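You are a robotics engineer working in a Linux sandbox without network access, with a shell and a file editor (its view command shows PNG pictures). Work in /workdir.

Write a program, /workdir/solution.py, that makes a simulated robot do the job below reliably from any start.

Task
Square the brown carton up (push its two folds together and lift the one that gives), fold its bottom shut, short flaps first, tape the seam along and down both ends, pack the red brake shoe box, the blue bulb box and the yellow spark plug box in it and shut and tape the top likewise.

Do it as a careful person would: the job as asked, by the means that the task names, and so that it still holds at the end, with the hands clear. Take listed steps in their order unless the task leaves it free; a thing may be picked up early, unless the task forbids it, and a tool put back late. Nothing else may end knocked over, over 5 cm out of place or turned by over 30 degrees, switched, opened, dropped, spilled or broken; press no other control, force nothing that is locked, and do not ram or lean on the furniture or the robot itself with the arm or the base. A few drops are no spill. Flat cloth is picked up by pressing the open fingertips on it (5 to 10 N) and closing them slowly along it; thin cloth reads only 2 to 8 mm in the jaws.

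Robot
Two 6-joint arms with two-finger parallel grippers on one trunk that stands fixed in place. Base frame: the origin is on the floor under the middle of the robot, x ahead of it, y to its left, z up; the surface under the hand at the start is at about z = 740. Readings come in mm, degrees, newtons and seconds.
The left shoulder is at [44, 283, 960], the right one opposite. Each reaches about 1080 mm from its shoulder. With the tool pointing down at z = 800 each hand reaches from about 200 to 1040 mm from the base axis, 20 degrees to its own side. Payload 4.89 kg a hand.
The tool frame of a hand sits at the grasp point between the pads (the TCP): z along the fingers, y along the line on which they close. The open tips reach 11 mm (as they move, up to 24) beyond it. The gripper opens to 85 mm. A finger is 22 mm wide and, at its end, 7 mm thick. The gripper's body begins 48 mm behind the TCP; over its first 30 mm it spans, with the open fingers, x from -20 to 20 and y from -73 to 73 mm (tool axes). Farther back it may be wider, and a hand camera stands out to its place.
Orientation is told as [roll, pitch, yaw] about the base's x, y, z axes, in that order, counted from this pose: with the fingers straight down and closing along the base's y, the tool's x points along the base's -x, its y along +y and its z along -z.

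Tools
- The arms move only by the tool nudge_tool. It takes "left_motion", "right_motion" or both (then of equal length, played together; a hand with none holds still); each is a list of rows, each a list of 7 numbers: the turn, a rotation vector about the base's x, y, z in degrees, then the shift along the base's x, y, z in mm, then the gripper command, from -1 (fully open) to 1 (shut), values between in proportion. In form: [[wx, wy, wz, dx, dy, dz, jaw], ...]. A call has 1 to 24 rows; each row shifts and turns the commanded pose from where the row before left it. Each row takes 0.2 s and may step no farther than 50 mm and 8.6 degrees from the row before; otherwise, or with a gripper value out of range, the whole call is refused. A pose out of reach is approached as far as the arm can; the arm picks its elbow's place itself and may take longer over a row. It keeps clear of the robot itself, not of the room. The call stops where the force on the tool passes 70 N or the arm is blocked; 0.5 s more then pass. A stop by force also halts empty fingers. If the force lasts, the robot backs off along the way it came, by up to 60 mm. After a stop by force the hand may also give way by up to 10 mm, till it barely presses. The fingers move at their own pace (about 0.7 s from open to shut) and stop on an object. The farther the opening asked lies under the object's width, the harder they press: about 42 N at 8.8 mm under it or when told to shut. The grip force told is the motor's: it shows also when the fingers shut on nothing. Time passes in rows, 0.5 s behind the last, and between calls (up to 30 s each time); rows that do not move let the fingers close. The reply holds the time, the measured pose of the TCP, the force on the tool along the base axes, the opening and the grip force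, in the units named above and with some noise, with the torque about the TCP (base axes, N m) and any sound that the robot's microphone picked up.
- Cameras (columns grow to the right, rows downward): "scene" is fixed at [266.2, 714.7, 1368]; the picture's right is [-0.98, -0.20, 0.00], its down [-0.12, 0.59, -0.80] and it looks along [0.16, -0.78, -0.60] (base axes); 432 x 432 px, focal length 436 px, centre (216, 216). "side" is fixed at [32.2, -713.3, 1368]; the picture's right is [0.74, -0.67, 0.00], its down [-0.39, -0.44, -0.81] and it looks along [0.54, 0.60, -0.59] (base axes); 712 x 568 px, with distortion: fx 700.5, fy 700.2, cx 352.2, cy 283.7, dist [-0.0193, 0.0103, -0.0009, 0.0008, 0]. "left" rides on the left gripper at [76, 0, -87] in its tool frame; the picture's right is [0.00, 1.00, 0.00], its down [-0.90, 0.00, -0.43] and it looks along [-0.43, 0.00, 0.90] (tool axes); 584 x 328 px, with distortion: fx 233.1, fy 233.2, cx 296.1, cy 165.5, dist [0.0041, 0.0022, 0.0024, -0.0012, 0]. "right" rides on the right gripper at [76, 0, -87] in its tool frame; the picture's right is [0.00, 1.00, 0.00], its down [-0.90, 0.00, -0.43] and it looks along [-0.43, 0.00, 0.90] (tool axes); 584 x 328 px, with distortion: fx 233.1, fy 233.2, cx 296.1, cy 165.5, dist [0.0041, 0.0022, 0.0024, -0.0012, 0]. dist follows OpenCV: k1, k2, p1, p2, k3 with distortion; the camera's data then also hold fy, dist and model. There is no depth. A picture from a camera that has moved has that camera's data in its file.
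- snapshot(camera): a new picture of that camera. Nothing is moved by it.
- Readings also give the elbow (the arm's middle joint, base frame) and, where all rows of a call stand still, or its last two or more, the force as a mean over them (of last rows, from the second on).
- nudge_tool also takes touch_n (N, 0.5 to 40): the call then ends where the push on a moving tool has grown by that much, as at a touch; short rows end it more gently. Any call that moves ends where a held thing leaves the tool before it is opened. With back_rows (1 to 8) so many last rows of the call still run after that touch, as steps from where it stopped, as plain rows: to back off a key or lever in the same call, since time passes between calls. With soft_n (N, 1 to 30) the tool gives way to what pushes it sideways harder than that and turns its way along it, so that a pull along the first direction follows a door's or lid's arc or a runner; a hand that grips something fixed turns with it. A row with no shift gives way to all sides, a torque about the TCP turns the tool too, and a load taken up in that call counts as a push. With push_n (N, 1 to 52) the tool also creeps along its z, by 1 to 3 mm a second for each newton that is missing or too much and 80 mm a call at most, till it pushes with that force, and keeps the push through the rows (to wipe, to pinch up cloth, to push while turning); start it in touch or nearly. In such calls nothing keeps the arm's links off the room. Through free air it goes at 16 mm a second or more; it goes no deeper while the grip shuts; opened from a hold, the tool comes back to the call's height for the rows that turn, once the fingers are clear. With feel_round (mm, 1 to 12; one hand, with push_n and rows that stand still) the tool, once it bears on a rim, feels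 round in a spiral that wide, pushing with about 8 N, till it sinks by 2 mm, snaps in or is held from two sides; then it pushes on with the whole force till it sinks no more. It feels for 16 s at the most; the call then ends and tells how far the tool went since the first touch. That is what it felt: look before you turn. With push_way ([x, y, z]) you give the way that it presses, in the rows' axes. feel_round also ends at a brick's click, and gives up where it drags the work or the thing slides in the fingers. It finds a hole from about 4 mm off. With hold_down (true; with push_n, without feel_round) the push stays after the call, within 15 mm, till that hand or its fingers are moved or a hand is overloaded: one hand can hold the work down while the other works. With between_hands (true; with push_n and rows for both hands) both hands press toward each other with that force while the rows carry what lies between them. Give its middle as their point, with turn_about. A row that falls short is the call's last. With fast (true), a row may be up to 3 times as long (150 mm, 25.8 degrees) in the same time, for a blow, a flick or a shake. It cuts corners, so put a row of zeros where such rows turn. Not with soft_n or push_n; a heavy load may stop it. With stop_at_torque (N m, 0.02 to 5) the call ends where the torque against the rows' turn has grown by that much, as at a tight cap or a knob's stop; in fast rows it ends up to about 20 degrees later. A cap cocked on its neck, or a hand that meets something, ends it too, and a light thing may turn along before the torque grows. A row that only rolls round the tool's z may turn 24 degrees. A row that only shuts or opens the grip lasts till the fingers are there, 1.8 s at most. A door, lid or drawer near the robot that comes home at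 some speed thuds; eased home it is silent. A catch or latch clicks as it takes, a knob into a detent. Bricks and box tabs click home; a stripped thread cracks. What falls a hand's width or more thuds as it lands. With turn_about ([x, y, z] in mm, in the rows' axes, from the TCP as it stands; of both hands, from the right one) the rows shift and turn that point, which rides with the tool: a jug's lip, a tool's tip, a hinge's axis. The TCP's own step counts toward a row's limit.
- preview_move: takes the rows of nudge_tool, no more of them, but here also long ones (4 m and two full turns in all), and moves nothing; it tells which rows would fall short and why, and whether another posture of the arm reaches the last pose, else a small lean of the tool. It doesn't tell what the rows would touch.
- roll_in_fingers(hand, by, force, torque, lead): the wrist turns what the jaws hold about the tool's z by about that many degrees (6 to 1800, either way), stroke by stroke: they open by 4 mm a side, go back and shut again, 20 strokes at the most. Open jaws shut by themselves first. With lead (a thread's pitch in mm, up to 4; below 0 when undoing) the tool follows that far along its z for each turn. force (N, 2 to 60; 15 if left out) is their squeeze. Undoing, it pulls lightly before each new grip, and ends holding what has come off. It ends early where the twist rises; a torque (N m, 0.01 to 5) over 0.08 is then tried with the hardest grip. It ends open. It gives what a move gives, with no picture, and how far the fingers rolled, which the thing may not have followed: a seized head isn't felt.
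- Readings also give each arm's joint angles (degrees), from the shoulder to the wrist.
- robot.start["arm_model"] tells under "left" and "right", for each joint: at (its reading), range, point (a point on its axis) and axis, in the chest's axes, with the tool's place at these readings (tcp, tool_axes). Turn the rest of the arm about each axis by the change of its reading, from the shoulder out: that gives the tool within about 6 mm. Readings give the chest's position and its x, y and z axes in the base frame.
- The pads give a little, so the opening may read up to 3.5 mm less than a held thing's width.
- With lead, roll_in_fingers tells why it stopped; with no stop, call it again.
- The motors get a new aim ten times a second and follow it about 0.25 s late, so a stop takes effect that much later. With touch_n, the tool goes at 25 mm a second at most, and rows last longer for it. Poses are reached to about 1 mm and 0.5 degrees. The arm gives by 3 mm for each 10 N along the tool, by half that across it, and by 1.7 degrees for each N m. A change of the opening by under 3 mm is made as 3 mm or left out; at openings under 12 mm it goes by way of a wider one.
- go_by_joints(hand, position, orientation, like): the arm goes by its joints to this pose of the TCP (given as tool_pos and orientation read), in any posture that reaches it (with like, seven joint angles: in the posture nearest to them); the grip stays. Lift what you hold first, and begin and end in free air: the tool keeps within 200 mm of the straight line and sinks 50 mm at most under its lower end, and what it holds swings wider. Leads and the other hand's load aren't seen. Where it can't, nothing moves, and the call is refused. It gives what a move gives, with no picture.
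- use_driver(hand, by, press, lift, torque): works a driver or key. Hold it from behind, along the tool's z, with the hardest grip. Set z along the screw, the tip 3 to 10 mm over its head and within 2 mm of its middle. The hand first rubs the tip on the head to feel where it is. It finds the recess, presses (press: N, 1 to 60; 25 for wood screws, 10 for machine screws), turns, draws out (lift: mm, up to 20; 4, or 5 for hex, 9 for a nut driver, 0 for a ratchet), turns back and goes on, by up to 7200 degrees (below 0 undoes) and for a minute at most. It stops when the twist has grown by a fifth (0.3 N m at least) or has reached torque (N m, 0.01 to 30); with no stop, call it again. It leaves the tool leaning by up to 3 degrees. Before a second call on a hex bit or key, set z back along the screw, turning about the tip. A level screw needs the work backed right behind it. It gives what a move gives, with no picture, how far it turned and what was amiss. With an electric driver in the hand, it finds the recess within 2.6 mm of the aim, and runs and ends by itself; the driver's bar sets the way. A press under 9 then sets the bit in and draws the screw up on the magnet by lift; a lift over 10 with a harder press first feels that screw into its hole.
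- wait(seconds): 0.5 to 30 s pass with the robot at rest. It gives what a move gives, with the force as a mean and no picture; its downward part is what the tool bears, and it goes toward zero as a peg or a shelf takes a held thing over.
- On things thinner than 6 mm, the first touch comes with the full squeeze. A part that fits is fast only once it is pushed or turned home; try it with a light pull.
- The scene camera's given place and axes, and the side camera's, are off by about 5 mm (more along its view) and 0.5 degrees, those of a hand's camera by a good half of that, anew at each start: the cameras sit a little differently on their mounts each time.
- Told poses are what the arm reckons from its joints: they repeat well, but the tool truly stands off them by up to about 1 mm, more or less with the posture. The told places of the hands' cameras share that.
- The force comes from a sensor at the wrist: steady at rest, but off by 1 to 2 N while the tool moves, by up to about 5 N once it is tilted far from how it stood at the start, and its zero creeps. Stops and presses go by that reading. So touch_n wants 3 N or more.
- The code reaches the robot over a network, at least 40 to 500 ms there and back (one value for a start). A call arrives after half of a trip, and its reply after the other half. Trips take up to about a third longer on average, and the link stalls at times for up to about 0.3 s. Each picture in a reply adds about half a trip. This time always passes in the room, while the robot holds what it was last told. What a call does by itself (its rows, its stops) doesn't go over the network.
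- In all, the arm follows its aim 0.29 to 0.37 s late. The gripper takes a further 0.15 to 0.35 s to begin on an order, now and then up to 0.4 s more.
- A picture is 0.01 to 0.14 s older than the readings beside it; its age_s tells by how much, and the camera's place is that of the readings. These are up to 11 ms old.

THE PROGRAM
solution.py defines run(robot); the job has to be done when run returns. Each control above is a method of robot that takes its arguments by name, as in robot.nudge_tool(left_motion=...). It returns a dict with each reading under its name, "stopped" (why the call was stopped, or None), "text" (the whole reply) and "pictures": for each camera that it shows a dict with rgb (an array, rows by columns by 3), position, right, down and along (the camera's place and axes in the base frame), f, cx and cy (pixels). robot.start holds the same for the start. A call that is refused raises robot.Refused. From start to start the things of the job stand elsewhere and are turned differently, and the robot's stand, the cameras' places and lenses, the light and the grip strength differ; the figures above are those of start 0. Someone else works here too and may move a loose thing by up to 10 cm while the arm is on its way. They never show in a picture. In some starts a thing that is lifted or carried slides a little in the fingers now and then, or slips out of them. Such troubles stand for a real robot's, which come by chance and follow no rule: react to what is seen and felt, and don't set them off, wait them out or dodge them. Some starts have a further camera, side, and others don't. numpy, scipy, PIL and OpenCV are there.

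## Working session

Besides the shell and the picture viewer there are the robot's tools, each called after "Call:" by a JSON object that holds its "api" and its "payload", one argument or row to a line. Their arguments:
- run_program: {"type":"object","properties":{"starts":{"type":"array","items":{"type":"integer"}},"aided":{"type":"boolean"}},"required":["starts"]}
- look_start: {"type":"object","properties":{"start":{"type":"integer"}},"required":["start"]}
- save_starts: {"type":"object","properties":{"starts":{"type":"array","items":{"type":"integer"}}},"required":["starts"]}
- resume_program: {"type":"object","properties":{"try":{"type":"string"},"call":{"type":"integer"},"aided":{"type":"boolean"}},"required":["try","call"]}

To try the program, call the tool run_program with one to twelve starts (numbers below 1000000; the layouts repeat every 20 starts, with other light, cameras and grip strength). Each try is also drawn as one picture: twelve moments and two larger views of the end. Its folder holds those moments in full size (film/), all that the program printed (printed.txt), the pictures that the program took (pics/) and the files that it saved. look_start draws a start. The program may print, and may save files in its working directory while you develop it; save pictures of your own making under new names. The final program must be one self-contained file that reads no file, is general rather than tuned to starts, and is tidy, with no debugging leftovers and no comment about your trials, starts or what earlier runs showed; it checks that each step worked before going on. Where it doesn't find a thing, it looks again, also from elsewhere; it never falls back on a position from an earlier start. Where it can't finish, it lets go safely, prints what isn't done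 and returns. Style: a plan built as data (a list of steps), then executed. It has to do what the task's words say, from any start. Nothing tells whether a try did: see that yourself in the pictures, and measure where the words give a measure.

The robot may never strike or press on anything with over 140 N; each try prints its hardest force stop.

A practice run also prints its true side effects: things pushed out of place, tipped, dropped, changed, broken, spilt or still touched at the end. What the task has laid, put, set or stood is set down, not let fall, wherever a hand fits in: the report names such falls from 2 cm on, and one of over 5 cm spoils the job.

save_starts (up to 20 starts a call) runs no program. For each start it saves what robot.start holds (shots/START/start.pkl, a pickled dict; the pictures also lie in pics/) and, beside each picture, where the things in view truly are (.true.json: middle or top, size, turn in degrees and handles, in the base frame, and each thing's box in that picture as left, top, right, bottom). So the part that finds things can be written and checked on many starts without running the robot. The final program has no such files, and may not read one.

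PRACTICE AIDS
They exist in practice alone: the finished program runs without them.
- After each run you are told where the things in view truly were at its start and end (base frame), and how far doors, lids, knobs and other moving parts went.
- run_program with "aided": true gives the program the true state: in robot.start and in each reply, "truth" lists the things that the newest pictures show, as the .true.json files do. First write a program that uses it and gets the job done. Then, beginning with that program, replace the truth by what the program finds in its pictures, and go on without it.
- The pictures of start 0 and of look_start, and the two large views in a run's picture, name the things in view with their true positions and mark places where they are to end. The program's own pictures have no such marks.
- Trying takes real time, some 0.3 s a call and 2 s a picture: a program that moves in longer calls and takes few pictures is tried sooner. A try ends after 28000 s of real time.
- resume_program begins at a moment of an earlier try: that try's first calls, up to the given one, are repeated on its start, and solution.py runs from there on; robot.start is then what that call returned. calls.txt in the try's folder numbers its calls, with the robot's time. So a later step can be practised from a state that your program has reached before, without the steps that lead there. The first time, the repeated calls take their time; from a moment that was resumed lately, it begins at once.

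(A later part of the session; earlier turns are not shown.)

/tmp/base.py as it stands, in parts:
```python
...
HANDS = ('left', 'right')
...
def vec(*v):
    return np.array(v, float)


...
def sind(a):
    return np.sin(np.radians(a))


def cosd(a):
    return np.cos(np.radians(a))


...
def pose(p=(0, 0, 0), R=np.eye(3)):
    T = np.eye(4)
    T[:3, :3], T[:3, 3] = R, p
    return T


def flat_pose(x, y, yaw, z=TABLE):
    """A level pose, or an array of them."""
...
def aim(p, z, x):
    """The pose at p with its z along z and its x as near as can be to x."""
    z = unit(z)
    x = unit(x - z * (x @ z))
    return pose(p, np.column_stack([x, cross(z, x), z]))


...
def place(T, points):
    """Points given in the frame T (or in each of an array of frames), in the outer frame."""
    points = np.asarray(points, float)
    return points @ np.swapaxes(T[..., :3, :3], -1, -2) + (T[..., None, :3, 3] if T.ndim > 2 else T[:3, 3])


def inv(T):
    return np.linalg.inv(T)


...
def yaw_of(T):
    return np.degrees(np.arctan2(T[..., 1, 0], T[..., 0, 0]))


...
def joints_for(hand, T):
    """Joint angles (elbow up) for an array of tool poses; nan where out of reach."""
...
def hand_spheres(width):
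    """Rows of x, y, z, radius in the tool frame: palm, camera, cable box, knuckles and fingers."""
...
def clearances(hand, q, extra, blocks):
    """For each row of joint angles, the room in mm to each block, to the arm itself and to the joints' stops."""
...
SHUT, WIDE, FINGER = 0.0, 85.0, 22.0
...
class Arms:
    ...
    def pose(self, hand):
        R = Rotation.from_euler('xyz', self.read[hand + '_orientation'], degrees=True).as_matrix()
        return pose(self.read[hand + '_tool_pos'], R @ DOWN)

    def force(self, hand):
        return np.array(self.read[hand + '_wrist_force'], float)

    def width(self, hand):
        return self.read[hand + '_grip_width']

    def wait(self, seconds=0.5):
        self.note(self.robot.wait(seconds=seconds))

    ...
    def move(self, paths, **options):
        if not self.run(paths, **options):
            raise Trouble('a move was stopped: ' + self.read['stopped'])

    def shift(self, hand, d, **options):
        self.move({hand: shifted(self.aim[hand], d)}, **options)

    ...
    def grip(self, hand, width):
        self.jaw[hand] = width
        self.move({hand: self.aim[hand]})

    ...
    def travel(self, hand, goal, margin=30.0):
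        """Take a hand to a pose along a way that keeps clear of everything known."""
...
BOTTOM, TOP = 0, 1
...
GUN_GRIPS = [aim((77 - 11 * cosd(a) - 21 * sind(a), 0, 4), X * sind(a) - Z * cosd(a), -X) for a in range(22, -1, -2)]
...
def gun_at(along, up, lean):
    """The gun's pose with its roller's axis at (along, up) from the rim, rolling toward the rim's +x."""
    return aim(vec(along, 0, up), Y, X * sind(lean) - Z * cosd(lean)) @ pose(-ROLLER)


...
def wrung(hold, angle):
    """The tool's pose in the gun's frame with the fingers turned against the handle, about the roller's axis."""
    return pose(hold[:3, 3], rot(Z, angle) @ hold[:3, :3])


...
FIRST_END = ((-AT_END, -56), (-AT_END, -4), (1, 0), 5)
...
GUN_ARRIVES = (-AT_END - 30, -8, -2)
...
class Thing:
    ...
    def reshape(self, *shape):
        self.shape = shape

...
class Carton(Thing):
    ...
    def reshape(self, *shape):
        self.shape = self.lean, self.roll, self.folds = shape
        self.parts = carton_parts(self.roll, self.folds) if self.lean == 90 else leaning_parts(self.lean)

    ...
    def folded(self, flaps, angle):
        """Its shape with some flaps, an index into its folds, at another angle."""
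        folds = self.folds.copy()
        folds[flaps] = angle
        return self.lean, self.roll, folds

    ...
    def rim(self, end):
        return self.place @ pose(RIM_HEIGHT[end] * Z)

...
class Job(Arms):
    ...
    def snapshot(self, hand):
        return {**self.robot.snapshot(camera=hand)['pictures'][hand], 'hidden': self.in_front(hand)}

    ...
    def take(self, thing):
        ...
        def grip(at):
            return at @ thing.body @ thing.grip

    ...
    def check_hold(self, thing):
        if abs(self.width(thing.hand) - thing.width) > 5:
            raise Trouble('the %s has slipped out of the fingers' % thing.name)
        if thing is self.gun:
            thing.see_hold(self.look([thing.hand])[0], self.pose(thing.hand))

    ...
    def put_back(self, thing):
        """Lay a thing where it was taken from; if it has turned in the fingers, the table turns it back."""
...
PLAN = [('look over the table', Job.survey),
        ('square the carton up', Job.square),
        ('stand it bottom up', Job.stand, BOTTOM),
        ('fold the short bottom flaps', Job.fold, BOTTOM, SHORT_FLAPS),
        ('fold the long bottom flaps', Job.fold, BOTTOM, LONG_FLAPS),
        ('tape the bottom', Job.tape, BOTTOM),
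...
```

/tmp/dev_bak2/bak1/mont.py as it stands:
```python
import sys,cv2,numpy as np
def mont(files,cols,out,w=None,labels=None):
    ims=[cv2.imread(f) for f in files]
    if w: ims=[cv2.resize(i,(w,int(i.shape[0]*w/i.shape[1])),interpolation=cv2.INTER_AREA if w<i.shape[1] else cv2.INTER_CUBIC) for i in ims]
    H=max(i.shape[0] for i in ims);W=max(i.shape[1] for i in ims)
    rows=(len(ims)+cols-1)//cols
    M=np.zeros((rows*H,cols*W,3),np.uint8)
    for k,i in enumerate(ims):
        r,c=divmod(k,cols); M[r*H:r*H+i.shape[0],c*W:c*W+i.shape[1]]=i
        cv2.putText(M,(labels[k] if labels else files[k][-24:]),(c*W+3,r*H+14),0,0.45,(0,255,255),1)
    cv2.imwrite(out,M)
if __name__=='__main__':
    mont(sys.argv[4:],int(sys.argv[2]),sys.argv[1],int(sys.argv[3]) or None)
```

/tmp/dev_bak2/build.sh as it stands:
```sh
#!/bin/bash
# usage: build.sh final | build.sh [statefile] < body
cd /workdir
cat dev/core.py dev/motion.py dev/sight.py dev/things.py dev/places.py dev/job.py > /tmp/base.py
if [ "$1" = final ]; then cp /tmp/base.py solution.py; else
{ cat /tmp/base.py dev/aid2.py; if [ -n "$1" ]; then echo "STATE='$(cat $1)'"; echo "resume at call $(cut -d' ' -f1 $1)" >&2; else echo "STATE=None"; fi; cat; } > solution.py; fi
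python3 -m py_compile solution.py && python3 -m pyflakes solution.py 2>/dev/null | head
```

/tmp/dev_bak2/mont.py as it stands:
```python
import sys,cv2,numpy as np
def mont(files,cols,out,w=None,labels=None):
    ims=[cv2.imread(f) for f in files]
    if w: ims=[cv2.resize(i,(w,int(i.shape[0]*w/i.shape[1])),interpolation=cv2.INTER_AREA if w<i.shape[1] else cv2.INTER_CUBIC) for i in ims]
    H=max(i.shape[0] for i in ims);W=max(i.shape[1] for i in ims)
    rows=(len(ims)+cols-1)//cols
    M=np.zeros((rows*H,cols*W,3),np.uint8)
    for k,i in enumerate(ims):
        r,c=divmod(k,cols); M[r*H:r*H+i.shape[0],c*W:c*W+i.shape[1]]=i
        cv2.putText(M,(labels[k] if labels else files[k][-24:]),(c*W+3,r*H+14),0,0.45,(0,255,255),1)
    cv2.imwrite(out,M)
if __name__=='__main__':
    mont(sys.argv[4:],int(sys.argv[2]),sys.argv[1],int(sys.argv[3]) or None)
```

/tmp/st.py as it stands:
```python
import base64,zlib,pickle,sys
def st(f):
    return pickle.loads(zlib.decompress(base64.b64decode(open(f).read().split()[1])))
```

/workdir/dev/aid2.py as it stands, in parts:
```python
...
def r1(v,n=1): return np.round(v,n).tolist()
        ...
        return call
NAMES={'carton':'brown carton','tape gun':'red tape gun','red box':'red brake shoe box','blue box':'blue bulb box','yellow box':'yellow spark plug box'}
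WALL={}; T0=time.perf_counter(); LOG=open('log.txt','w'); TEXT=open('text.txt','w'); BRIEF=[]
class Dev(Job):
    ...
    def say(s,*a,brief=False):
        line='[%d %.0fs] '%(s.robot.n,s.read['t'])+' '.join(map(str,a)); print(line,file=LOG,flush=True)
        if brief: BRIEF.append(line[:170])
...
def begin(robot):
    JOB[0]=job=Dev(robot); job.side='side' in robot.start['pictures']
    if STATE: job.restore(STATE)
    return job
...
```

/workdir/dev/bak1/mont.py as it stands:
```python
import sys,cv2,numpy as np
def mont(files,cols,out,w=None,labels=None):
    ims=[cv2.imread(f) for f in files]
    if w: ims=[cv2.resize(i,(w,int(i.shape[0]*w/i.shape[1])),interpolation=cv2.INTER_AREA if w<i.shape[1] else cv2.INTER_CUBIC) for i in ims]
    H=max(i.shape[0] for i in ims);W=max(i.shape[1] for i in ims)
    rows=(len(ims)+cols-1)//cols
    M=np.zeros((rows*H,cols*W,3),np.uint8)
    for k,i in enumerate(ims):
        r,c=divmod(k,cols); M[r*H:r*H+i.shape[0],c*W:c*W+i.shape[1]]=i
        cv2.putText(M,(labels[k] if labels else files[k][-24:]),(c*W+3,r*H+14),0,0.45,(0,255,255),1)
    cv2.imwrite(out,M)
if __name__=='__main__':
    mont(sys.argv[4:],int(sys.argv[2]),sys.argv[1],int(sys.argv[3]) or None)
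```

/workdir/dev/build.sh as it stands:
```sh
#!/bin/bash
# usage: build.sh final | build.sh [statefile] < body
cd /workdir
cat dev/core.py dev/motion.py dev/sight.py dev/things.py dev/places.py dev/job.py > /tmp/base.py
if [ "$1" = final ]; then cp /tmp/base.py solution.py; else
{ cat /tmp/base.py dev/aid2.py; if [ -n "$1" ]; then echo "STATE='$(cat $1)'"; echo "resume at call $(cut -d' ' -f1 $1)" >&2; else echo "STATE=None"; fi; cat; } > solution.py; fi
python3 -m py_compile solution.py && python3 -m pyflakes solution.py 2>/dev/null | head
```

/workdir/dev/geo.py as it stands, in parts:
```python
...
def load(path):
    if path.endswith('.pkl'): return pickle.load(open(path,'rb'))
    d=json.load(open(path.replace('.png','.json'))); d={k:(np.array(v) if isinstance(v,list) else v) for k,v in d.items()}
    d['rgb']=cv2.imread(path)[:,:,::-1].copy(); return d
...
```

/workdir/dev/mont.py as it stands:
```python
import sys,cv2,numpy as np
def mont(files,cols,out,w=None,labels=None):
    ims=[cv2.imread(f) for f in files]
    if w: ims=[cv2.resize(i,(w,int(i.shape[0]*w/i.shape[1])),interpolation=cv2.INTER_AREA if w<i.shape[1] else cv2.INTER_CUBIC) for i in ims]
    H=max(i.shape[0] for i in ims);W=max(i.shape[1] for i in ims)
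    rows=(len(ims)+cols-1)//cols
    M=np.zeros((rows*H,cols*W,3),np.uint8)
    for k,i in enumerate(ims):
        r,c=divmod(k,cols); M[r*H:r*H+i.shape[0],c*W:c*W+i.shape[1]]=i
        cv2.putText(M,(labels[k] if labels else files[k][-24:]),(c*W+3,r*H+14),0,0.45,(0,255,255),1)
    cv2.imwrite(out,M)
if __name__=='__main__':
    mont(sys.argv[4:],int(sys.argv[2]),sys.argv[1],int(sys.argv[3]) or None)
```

```bash
cd /workdir
python3 - <<'E'
exec(open('/tmp/st.py').read()); exec(open('/tmp/base.py').read())
import json,re,glob,os,pickle
for d in sorted(glob.glob('runs/049_*')+glob.glob('runs/05[02]_*')):
    f=d+'/state6.txt' if os.path.exists(d+'/state6.txt') else d+'/state1.txt'
    g=st(f)['gun'][3]; L=open(d+'/log.txt').read()
    print(d,'gamma',round(np.degrees(np.arcsin(g['grip'][0,2]))),re.findall(r' N (\S+)',L)[:1],g['place'][:2,3].round())
W=pickle.load(open('dev/worlds.pkl','rb'))
A=np.arange(0,51,2); G=np.array([aim((77 - 11 * cosd(a) - 21 * sind(a), 0, 4), X * sind(a) - Z * cosd(a), -X) for a in A])
for n in range(20):
    T=W[n]['G']; T=flat_pose(T[0,3],T[1,3],yaw_of(T)); q=joints_for('right',T@pose(29*Z)@G)
    print(n,T[:2,3].round(),round(float(yaw_of(T))),'max gamma',A[q[:,2]<=160].max(initial=-1), 'room at 36',{k:round(v[0]) for k,v in clearances('right',q[18:19],hand_spheres(45),{}).items() if v[0]<30})
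E
```

```text
runs/049_start31 gamma 10 [] [ 293. -558.]
runs/049_start36 gamma 14 [] [ 332. -511.]
runs/049_start57 gamma 8 [] [ 278. -576.]
runs/049_start62 gamma 22 [] [ 571. -632.]
runs/050_start23 gamma 14 ['29.0'] [ 312. -558.]
runs/050_start31 gamma 8 ['39.8'] [ 283. -561.]
runs/050_start36 gamma 14 ['19.8'] [ 333. -512.]
runs/050_start57 gamma 8 ['23.0'] [ 279. -574.]
runs/052_start21 gamma 22 ['31.2'] [ 347. -579.]
runs/052_start25 gamma 22 [] [ 366. -608.]
runs/052_start26 gamma 22 [] [ 335. -601.]
runs/052_start27 gamma 22 ['34.3'] [ 435. -518.]
runs/052_start28 gamma 22 ['28.5'] [ 383. -620.]
runs/052_start29 gamma 22 ['34.2'] [ 372. -663.]
runs/052_start30 gamma 22 ['19.9'] [ 313. -681.]
runs/052_start36 gamma 14 ['19.2'] [ 332. -515.]
0 [ 345. -573.] -3 max gamma 26 room at 36 {'itself': 5, 'joints': -29}
1 [ 343. -579.] -2 max gamma 26 room at 36 {'itself': 7, 'joints': -26}
2 [ 572. -623.] -2 max gamma 50 room at 36 {}
3 [ 316. -560.] 0 max gamma 18 room at 36 {'itself': -34, 'joints': -74}
4 [ 334. -658.] -8 max gamma 44 room at 36 {}
5 [ 368. -605.] 1 max gamma 42 room at 36 {'joints': 26}
6 [ 336. -598.] -9 max gamma 28 room at 36 {'itself': 11, 'joints': -22}
7 [ 434. -526.] 7 max gamma 50 room at 36 {}
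8 [ 387. -615.] -5 max gamma 50 room at 36 {}
9 [ 370. -658.] -5 max gamma 50 room at 36 {}
10 [ 308. -681.] 7 max gamma 50 room at 36 {}
11 [ 293. -557.] -2 max gamma 12 room at 36 {'itself': -64, 'joints': -115}
12 [ 360. -608.] 1 max gamma 38 room at 36 {'joints': 19}
13 [ 364. -583.] 2 max gamma 34 room at 36 {'itself': 29, 'joints': 5}
14 [ 348. -626.] 9 max gamma 48 room at 36 {}
15 [ 338. -645.] 4 max gamma 48 room at 36 {}
16 [ 326. -507.] -4 max gamma 14 room at 36 {'itself': -52, 'upper arm': 16, 'joints': -104}
17 [ 274. -574.] -1 max gamma 10 room at 36 {'plate': 18, 'itself': -62, 'joints': -113}
18 [ 347. -618.] -2 max gamma 36 room at 36 {'joints': 12}
19 [ 383. -616.] 6 max gamma 50 room at 36 {}
```

```bash
cd /workdir && cat > /tmp/e1.py <<'E'
def true_roller(job,rim):
    job.snapshot('right'); t=job.T['red tape gun']; c,h=place(inv(rim),[t['centre'],t['handles'][0]]); return round(h[1]+(c[1]-h[1])*235/93.3,1)
def run(robot):
    job=s=begin(robot); job.robot.n=114; job.wait(); job.aim={h:job.pose(h) for h in HANDS}; job.jaw={'left':job.width('left'),'right':WIDE}
    job.carton.place=flat_pose(441,-253,-122); job.carton.reshape(*job.carton.folded(BOTTOM,90)); rim=job.carton.rim(BOTTOM); g=job.gun
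    start,stop,way,lean=FIRST_END
    def roller(point,depth,skew=0): return rim@gun_at(*(vec(*point)+depth*vec(*way)),lean)@wrung(g.hold,-skew)
    try:
      for a,gap_,forces in ((40,0,(2.6,3.2,3.8,9)),(22,0,(9,)),(22,10,(9,))):
        GUN_GRIPS[:]=[aim((77-gap_ - 11 * cosd(a) - 21 * sind(a), 0, 4), X * sind(a) - Z * cosd(a), -X)]; g.grip=GUN_GRIPS[0]
        job.take(g); job.travel('right',rim@gun_at(*GUN_ARRIVES)@g.hold); job.check_hold(g); g.hold=g.grip
        for want in forces:
            s.move({'right':roller(start,-16)},step=20); s.wait(1); F0=vec(*s.read['right_mean force'])
            def log(tag):
                s.wait(); F=(vec(*s.read['right_mean force'])-F0)@rim[:3,:3]; s.say('G',a,gap_,tag,'F',r1(F),'w',s.width('right'),s.sounds); s.sounds=''; return -F[0]
            d=-2; s.move({'right':roller(start,d)},step=4); f=log('d%.1f'%d)
            for i in range(7):
                if abs(f-want)<0.2 or s.width('right')>22.6: break
                d+=np.clip(1.3*(want-f),-3,3); s.move({'right':roller(start,d)}); f=log('d%.1f'%d)
            sk=0
            for z in (-39,-22,-5):
                sk+=2*(want>5); s.move({'right':roller((start[0],z),d,sk)},step=6); log('z%d sk%d'%(z,sk))
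            if want>5:
                s.say('lateral',true_roller(s,rim))
                for sk in (10,14,18):
                    s.move({'right':roller((start[0],-5),d,sk)},turn=2); log('sk%d'%sk); s.say('lateral',true_roller(s,rim))
            s.move({'right':roller((start[0],-5),-16,0)},step=6,turn=4)
        job.check_hold(g); g.hold=g.grip
        if gap_: break
        s.shift('right',120*Z,step=20); job.put_back(g)
    except Exception: s.say(traceback.format_exc())
    print(''.join(l for l in open('log.txt') if ' fit ' not in l))
E
dev/build.sh runs/052_start30/state5.txt < /tmp/e1.py; sed -n 112,116p runs/052_start30/calls.txt
```

```text
112 253.9 s nudge_tool
113 254.0 s snapshot
114 254.3 s snapshot
115 257.0 s nudge_tool
116 261.9 s nudge_tool
resume at call 101
```

Call:
{"api": "resume_program", "payload": {
  "try": "052_start30",
  "call": 114,
  "aided": true
}}

```text
start 30: the program ran to its end; ended at 388 s after 101 calls; force stops 0; side effects: spares carton back bottom is still touched; spares carton front bottom is still touched; parcel gun is still touched; picture: runs/054_start30/film.png
truly, at the start (base frame, mm): brown carton middle [410.0, -176.0, 742.0], turned -98.0 degrees; red brake shoe box middle [413.0, 58.0, 776.0], turned -143.0 degrees; brown carton inside top [366.0, -170.0, 828.0], turned -98.0 degrees; blue bulb box middle [364.0, 133.0, 780.0], turned -147.0 degrees; yellow spark plug box middle [318.0, 204.0, 771.0], turned -150.0 degrees; brown carton back top flap middle [479.0, -358.0, 752.0], turned to 0.0 degrees (shut 90.0, open 0.0); brown carton front top flap middle [503.0, -190.0, 742.0], turned to 0.0 degrees (shut 90.0, open 0.0); brown carton right top flap middle [470.0, -392.0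, 745.0], turned to -0.0 degrees (shut 90.0, open 0.0); brown carton left top flap middle [504.0, -155.0, 749.0], turned to 0.0 degrees (shut 90.0, open 0.0); brown carton back wall middle [386.0, -344.0, 752.0], turned to 178.0 degrees (shut 90.0, open 0.0); brown carton right wall middle [381.0, -379.0, 745.0], turned to 2.0 degrees (shut 90.0, open 0.0); brown carton left wall middle [416.0, -141.0, 749.0], turned to 2.0 degrees (shut 90.0, open 0.0); spares board middle [364.0, 133.0, 749.0], turned -147.0 degrees; carton leaflet middle [810.0, -202.0, 873.0], turned -78.0 degrees; water tub middle [766.0, 200.0, 767.0], turned -90.0 degrees; brown carton back bottom flap middle [293.0, -331.0, 752.0], turned to 0.0 degrees (shut 90.0, open 0.0)
truly, at the end (base frame, mm): brown carton middle [368.0, -205.0, 876.0], turned -122.0 degrees; red brake shoe box middle [413.0, 58.0, 776.0], turned -143.0 degrees; brown carton inside top [442.0, -251.0, 921.0], turned -122.0 degrees; brown carton right bottom flap middle [400.0, -322.0, 923.0], turned to 89.7 degrees (shut 90.0, open 0.0); red tape gun middle [550.0, -75.0, 1071.0], turned -93.0 degrees; brown carton right wall middle [376.0, -357.0, 876.0], turned to 87.8 degrees (shut 90.0, open 0.0); brown carton back bottom flap middle [476.0, -280.0, 928.0], turned to 88.3 degrees (shut 90.0, open 0.0); brown carton front bottom flap middle [405.0, -228.0, 928.0], turned to 88.6 degrees (shut 90.0, open 0.0); brown carton back wall middle [512.0, -303.0, 876.0], turned to 92.2 degrees (shut 90.0, open 0.0); brown carton left bottom flap middle [481.0, -186.0, 923.0], turned to 89.7 degrees (shut 90.0, open 0.0); brown carton right top flap middle [376.0, -357.0, 786.0], turned to -0.0 degrees (shut 90.0, open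 0.0); brown carton front top flap middle [369.0, -205.0, 783.0], turned to 0.1 degrees (shut 90.0, open 0.0); brown carton back top flap middle [511.0, -302.0, 783.0], turned to 2.2 degrees (shut 90.0, open 0.0); brown carton left wall middle [505.0, -151.0, 876.0], turned to 87.8 degrees (shut 90.0, open 0.0); brown carton left top flap middle [505.0, -151.0, 787.0], turned to 0.0 degrees (shut 90.0, open 0.0); carton leaflet middle [810.0, -202.0, 873.0], turned -78.0 degrees
truly, parts that move: brown carton back top flap turns from 90 (shut) to 0 (open) degrees: 0 at the start, -0.7 to 2.3 on the way, 2.2 at the end; brown carton front top flap turns from 90 (shut) to 0 (open) degrees: 0 at the start, 0 to 1.5 on the way, 0.1 at the end; brown carton right top flap turns from 90 (shut) to 0 (open) degrees: -0 at the start, -0 to -0 on the way, -0 at the end; brown carton left top flap turns from 90 (shut) to 0 (open) degrees: 0 at the start, 0 to 0 on the way, 0 at the end; brown carton back wall turns from 90 (shut) to 0 (open) degrees: 178 at the start, 45 to 178 on the way, 92.2 at the end; brown carton right wall turns from 90 (shut) to 0 (open) degrees: 2 at the start, 2 to 135 on the way, 87.8 at the end; brown carton left wall turns from 90 (shut) to 0 (open) degrees: 2 at the start, 2 to 135 on the way, 87.8 at the end; brown carton back bottom flap turns from 90 (shut) to 0 (open) degrees: 0 at the start, 0 to 90.3 on the way, 88.3 at the end
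 0.1, -0.3] w 22.0 
[145 304s] G 40 0 z-5 sk0 F [-1.3, 0.5, -0.8] w 22.0 
[150 312s] G 40 0 d-2.0 F [-0.4, -0.2, -0.1] w 22.0 
[152 314s] G 40 0 d1.0 F [-1.9, -0.3, 0.6] w 22.0 
[154 316s] G 40 0 d2.7 F [-2.3, -0.1, 0.1] w 22.0 
[156 318s] G 40 0 d3.9 F [-2.5, -0.2, -0.5] w 22.0 
[158 320s] G 40 0 d4.8 F [-3.2, 0.2, -0.3] w 22.0 
[160 323s] G 40 0 z-39 sk0 F [-3.5, -0.3, -0.7] w 22.0 
[162 326s] G 40 0 z-22 sk0 F [-3.8, -0.3, -0.5] w 22.0 
[164 328s] G 40 0 z-5 sk0 F [-3.0, 0.4, -0.7] w 22.0 
[169 336s] G 40 0 d-2.0 F [0.0, 0.2, -0.4] w 22.0 
[171 338s] G 40 0 d1.0 F [-0.4, 0.5, -0.5] w 22.0 
[173 340s] G 40 0 d4.0 F [-2.5, -0.1, 0.1] w 22.0 
[175 342s] G 40 0 d5.7 F [-3.9, -0.2, 0.4] w 22.0 
[177 344s] G 40 0 z-39 sk0 F [-3.5, 0.5, -1.0] w 22.0 
[179 347s] G 40 0 z-22 sk0 F [-3.3, 0.4, -0.7] w 22.0 
[181 350s] G 40 0 z-5 sk0 F [-2.9, 0.4, -0.8] w 22.0 
[186 357s] G 40 0 d-2.0 F [-0.3, 0.2, -0.3] w 22.0 
[188 359s] G 40 0 d1.0 F [-1.2, 0.2, -0.5] w 22.0 
[190 362s] G 40 0 d4.0 F [-3.0, 0.2, -0.7] w 22.0 
[192 364s] G 40 0 d7.0 F [-5.0, 0.4, 0.4] w 22.0 
[194 366s] G 40 0 d10.0 F [-6.0, -0.1, 0.1] w 22.0 
[196 368s] G 40 0 d13.0 F [-6.3, 0.1, -0.5] w 22.9 
[198 371s] G 40 0 z-39 sk2 F [-5.5, 0.2, -1.0] w 23.9 rip
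[200 373s] G 40 0 z-22 sk4 F [-5.1, 0.2, -1.1] w 25.7 rip
[202 376s] G 40 0 z-5 sk6 F [-5.5, 0.8, -1.1] w 26.4 rip
[203 376s] lateral -7.8
[205 379s] G 40 0 sk10 F [-6.3, -0.5, -0.3] w 28.8 
[206 379s] lateral -5.4
[208 381s] G 40 0 sk14 F [-6.7, 0.2, 0.1] w 31.3 
[209 381s] lateral -2.0
[211 384s] G 40 0 sk18 F [-7.1, 0.1, -0.5] w 34.1 
[212 384s] lateral 2.8
[214 386s] gun in hand [0.0, 0.0, 0.0] N 20.0 true [3.1, -13.2, -2.4] w 22.0
[215 388s]    OFF {'right': [0.0, 0.0]} {'right': [10.0, 31.0, 0.0, 56.0, 43.0, 62.0, 33.0]} stopped in row 4 (right hand): the arm was blocked (forearm on something outside); the commanded pose is now the measured one
[215 388s] Traceback (most recent call last):
  File "solution.py", line 1883, in run
    s.shift('right',120*Z,step=20); job.put_back(g)
    ~~~~~~~^^^^^^^^^^^^^^^^^^^^^^^
  File "solution.py", line 313, in shift
    self.move({hand: shifted(self.aim[hand], d)}, **options)
    ~~~~~~~~~^^^^^^^^^^^^^^^^^^^^^^^^^^^^^^^^^^^^^^^^^^^^^^^
  File "solution.py", line 310, in move
    raise Trouble('a move was stopped: ' + self.read['stopped'])
<run_path>.Trouble: a move was stopped: stopped in row 4 (right hand): the arm was blocked (forearm on something outside); the commanded pose is now the measured one
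```

```bash
cd /workdir
head -22 runs/054_start30/log.txt | cut -c1-150; ls runs/054_start30/*.png runs/054_start30/film; tail -2 runs/054_start30/text.txt | cut -c1-1300; cd runs/054_start30; python3 ../../dev/mont.py /tmp/m.png 3 600 $(ls c*r.png | head -4) c214r.png $(ls film/* | tail -1)
```

```text
[118 261s]   fit tape gun () (312, -681, 7) q0.85 n5724 err [-0.7, 1.1] 0.4
[120 266s]   touch right 0.0 [-1.6, 1.3, 1.3] 
[123 272s] gun in hand [0.0, -0.0, 0.0] N 19.3 true [-3.5, -3.2, 0.1] w 22.0
[127 281s] gun in hand [0.0, -0.0, 0.0] N 19.9 true [-3.4, -3.7, -0.9] w 22.0
[131 287s] G 40 0 d-2.0 F [-0.6, -0.2, -0.1] w 22.0 
[133 289s] G 40 0 d0.6 F [-2.0, 0.0, -0.6] w 22.0 
[135 292s] G 40 0 d1.4 F [-2.3, 0.2, -0.4] w 22.0 
[137 294s] G 40 0 d1.8 F [-2.2, 0.3, -0.5] w 22.0 
[139 296s] G 40 0 d2.2 F [-2.6, 0.2, -0.1] w 22.0 
[141 298s] G 40 0 z-39 sk0 F [-1.3, 0.4, -0.5] w 22.0 
[143 301s] G 40 0 z-22 sk0 F [-1.6, 0.1, -0.3] w 22.0 
[145 304s] G 40 0 z-5 sk0 F [-1.3, 0.5, -0.8] w 22.0 
[150 312s] G 40 0 d-2.0 F [-0.4, -0.2, -0.1] w 22.0 
[152 314s] G 40 0 d1.0 F [-1.9, -0.3, 0.6] w 22.0 
[154 316s] G 40 0 d2.7 F [-2.3, -0.1, 0.1] w 22.0 
[156 318s] G 40 0 d3.9 F [-2.5, -0.2, -0.5] w 22.0 
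[158 320s] G 40 0 d4.8 F [-3.2, 0.2, -0.3] w 22.0 
[160 323s] G 40 0 z-39 sk0 F [-3.5, -0.3, -0.7] w 22.0 
[162 326s] G 40 0 z-22 sk0 F [-3.8, -0.3, -0.5] w 22.0 
[164 328s] G 40 0 z-5 sk0 F [-3.0, 0.4, -0.7] w 22.0 
[169 336s] G 40 0 d-2.0 F [0.0, 0.2, -0.4] w 22.0 
[171 338s] G 40 0 d1.0 F [-0.4, 0.5, -0.5] w 22.0 
runs/054_start30/c118r.png
runs/054_start30/c123r.png
runs/054_start30/c127r.png
runs/054_start30/c203r.png
runs/054_start30/c206r.png
runs/054_start30/c209r.png
runs/054_start30/c212r.png
runs/054_start30/c214r.png
runs/054_start30/film.png

runs/054_start30/film:
00_0s.png
01_21s.png
02_59s.png
03_76s.png
04_98s.png
05_133s.png
06_158s.png
07_199s.png
08_234s.png
09_277s.png
10_343s.png
11_388s.png
213 t: 385.8 | left_tool_pos: [396.5, -316.5, 947.2] | left_orientation: [0.2, -45.8, -74.3] | left_wrist_force: [1.0, 2.0, 23.0] | left_still pressing with: 24 | left_wrist_torque: [-0.1, 0.29, -0.13] | left_grip_width: 68.8 | left_finger_force: 4.7 | left_joint angles: [51.0, 36.6, 0.0, 93.7, 173.7, 73.7, -16.7] | left_elbow: [214.0, 219.0, 1301.0] | right_tool_pos: [550.5, -84.9, 1099.1] | right_orientation: [-8.3, 49.7, -38.2] | right_wrist_force: [-0.5, 1.7, -4.6] | right_wrist_torque: [-0.22, -0.03, 0.12] | right_grip_width: 22.0 | right_finger_force: 20.0 | right_joint angles: [9.8, 31.9, 0.0, 57.9, 46.0, 62.3, 32.9] | right_elbow: [280.1, -374.9, 1320.9] | right joints allow a turn about the tool's z of: [140.0, -200.0] | chest position: [-0.1, 0.2, 960.1] | chest axes: [[1.0, 0.0, 0.0002], [0.0, 1.0, -0.0002], [-0.0002, 0.0002, 1.0]]
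215 t: 388.3 | left_tool_pos: [396.9, -316.2, 950.1] | left_orientation: [0.4, -46.0, -74.5] | left_wrist_force: [0.9, 3.9, 8.7] | left_wrist_torque: [0.05, 0.15, -0.07] | left_grip_width: 66.3 | left_finger_force: 1.0 | left_joint angles: [51.0, 36.4, 0.0, 93.8, 173.7, 73.7, -16.8] | left_elbow: [212.9, 220.1, 1302.1] | right_tool_pos: [542.7, -84.9, 1123.6] | right_orientation: [-8.3, 49.8, -38.2] | right_wrist_force: [0.0, 1.5, -4.3] | right_wrist_torque: [-0.22, 0.01, 0.14] | right_grip_width: 22.0 | right_finger_force: 19.9 | right_joint angles: [9.9, 30.8, 0.0, 56.0, 43.0, 62.2, 32.9] | right_elbow: [273.1, -376.0, 1325.1] | right joints allow a turn about the tool's z of: [140.0, -200.0] | the right forearm leant on something, up to 39 N | chest position: [0.1, 0.1, 960.1] | chest axes: [[1.0, 0.0, 0.0], [0.0, 1.0, -0.0001], [0.0, 0.0001, 1.0]] | stops so far: 1 | stopped in row 4 (right hand): the arm was blocked (forearm on something outside); the commanded pose is now the measured one
```

View /tmp/m.png

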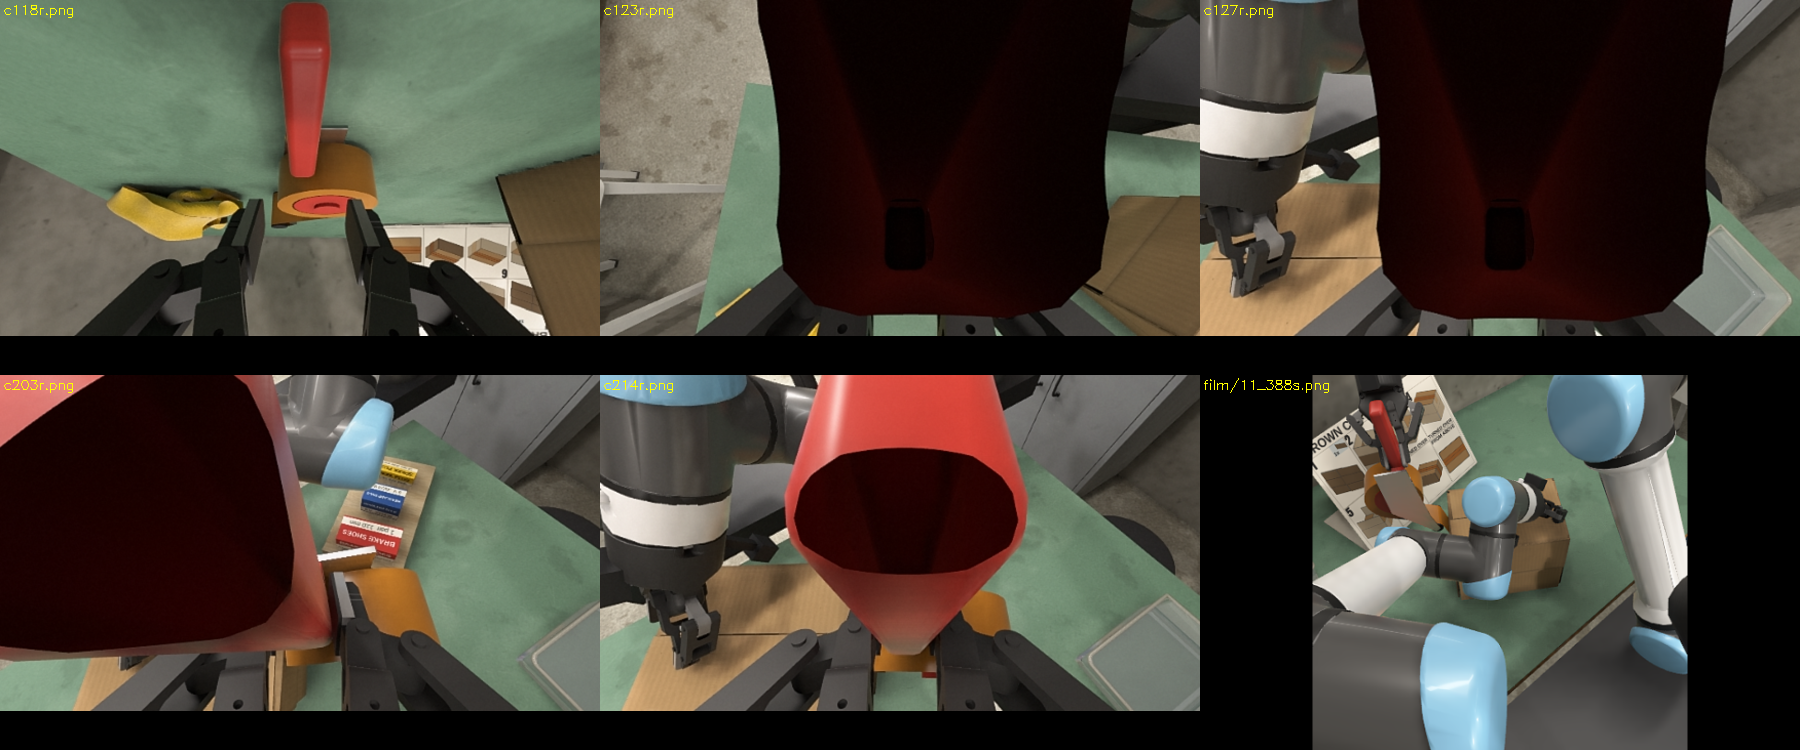

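```bash
cd /workdir; ls; ls dev; wc -l dev/core.py dev/motion.py dev/sight.py dev/things.py dev/places.py dev/job.py; cat dev/build.sh
```

```text
__pycache__
dev
pics
runs
shots
solution.py
start0
aid.py
aid2.py
bak1
build.sh
core.py
crop.py
dry.py
e_over.py
e_tape.py
geo.py
job.py
layouts.pkl
ld.py
lib.py
lib0.py
mk.sh
mont.py
motion.py
paths.py
places.py
seen.pkl
sight.py
stats.py
t_box.py
t_cal.py
t_carton.py
t_hold.py
t_map.py
t_place.py
t_see.py
t_sur.py
t_things.py
tab.py
things.py
truth.pkl
worlds.pkl
x1.py
x2.py
x3.py
  231 dev/core.py
  190 dev/motion.py
  210 dev/sight.py
  417 dev/things.py
  174 dev/places.py
  493 dev/job.py
 1715 total
#!/bin/bash
# usage: build.sh final | build.sh [statefile] < body
cd /workdir
cat dev/core.py dev/motion.py dev/sight.py dev/things.py dev/places.py dev/job.py > /tmp/base.py
if [ "$1" = final ]; then cp /tmp/base.py solution.py; else
{ cat /tmp/base.py dev/aid2.py; if [ -n "$1" ]; then echo "STATE='$(cat $1)'"; echo "resume at call $(cut -d' ' -f1 $1)" >&2; else echo "STATE=None"; fi; cat; } > solution.py; fi
python3 -m py_compile solution.py && python3 -m pyflakes solution.py 2>/dev/null | head
```

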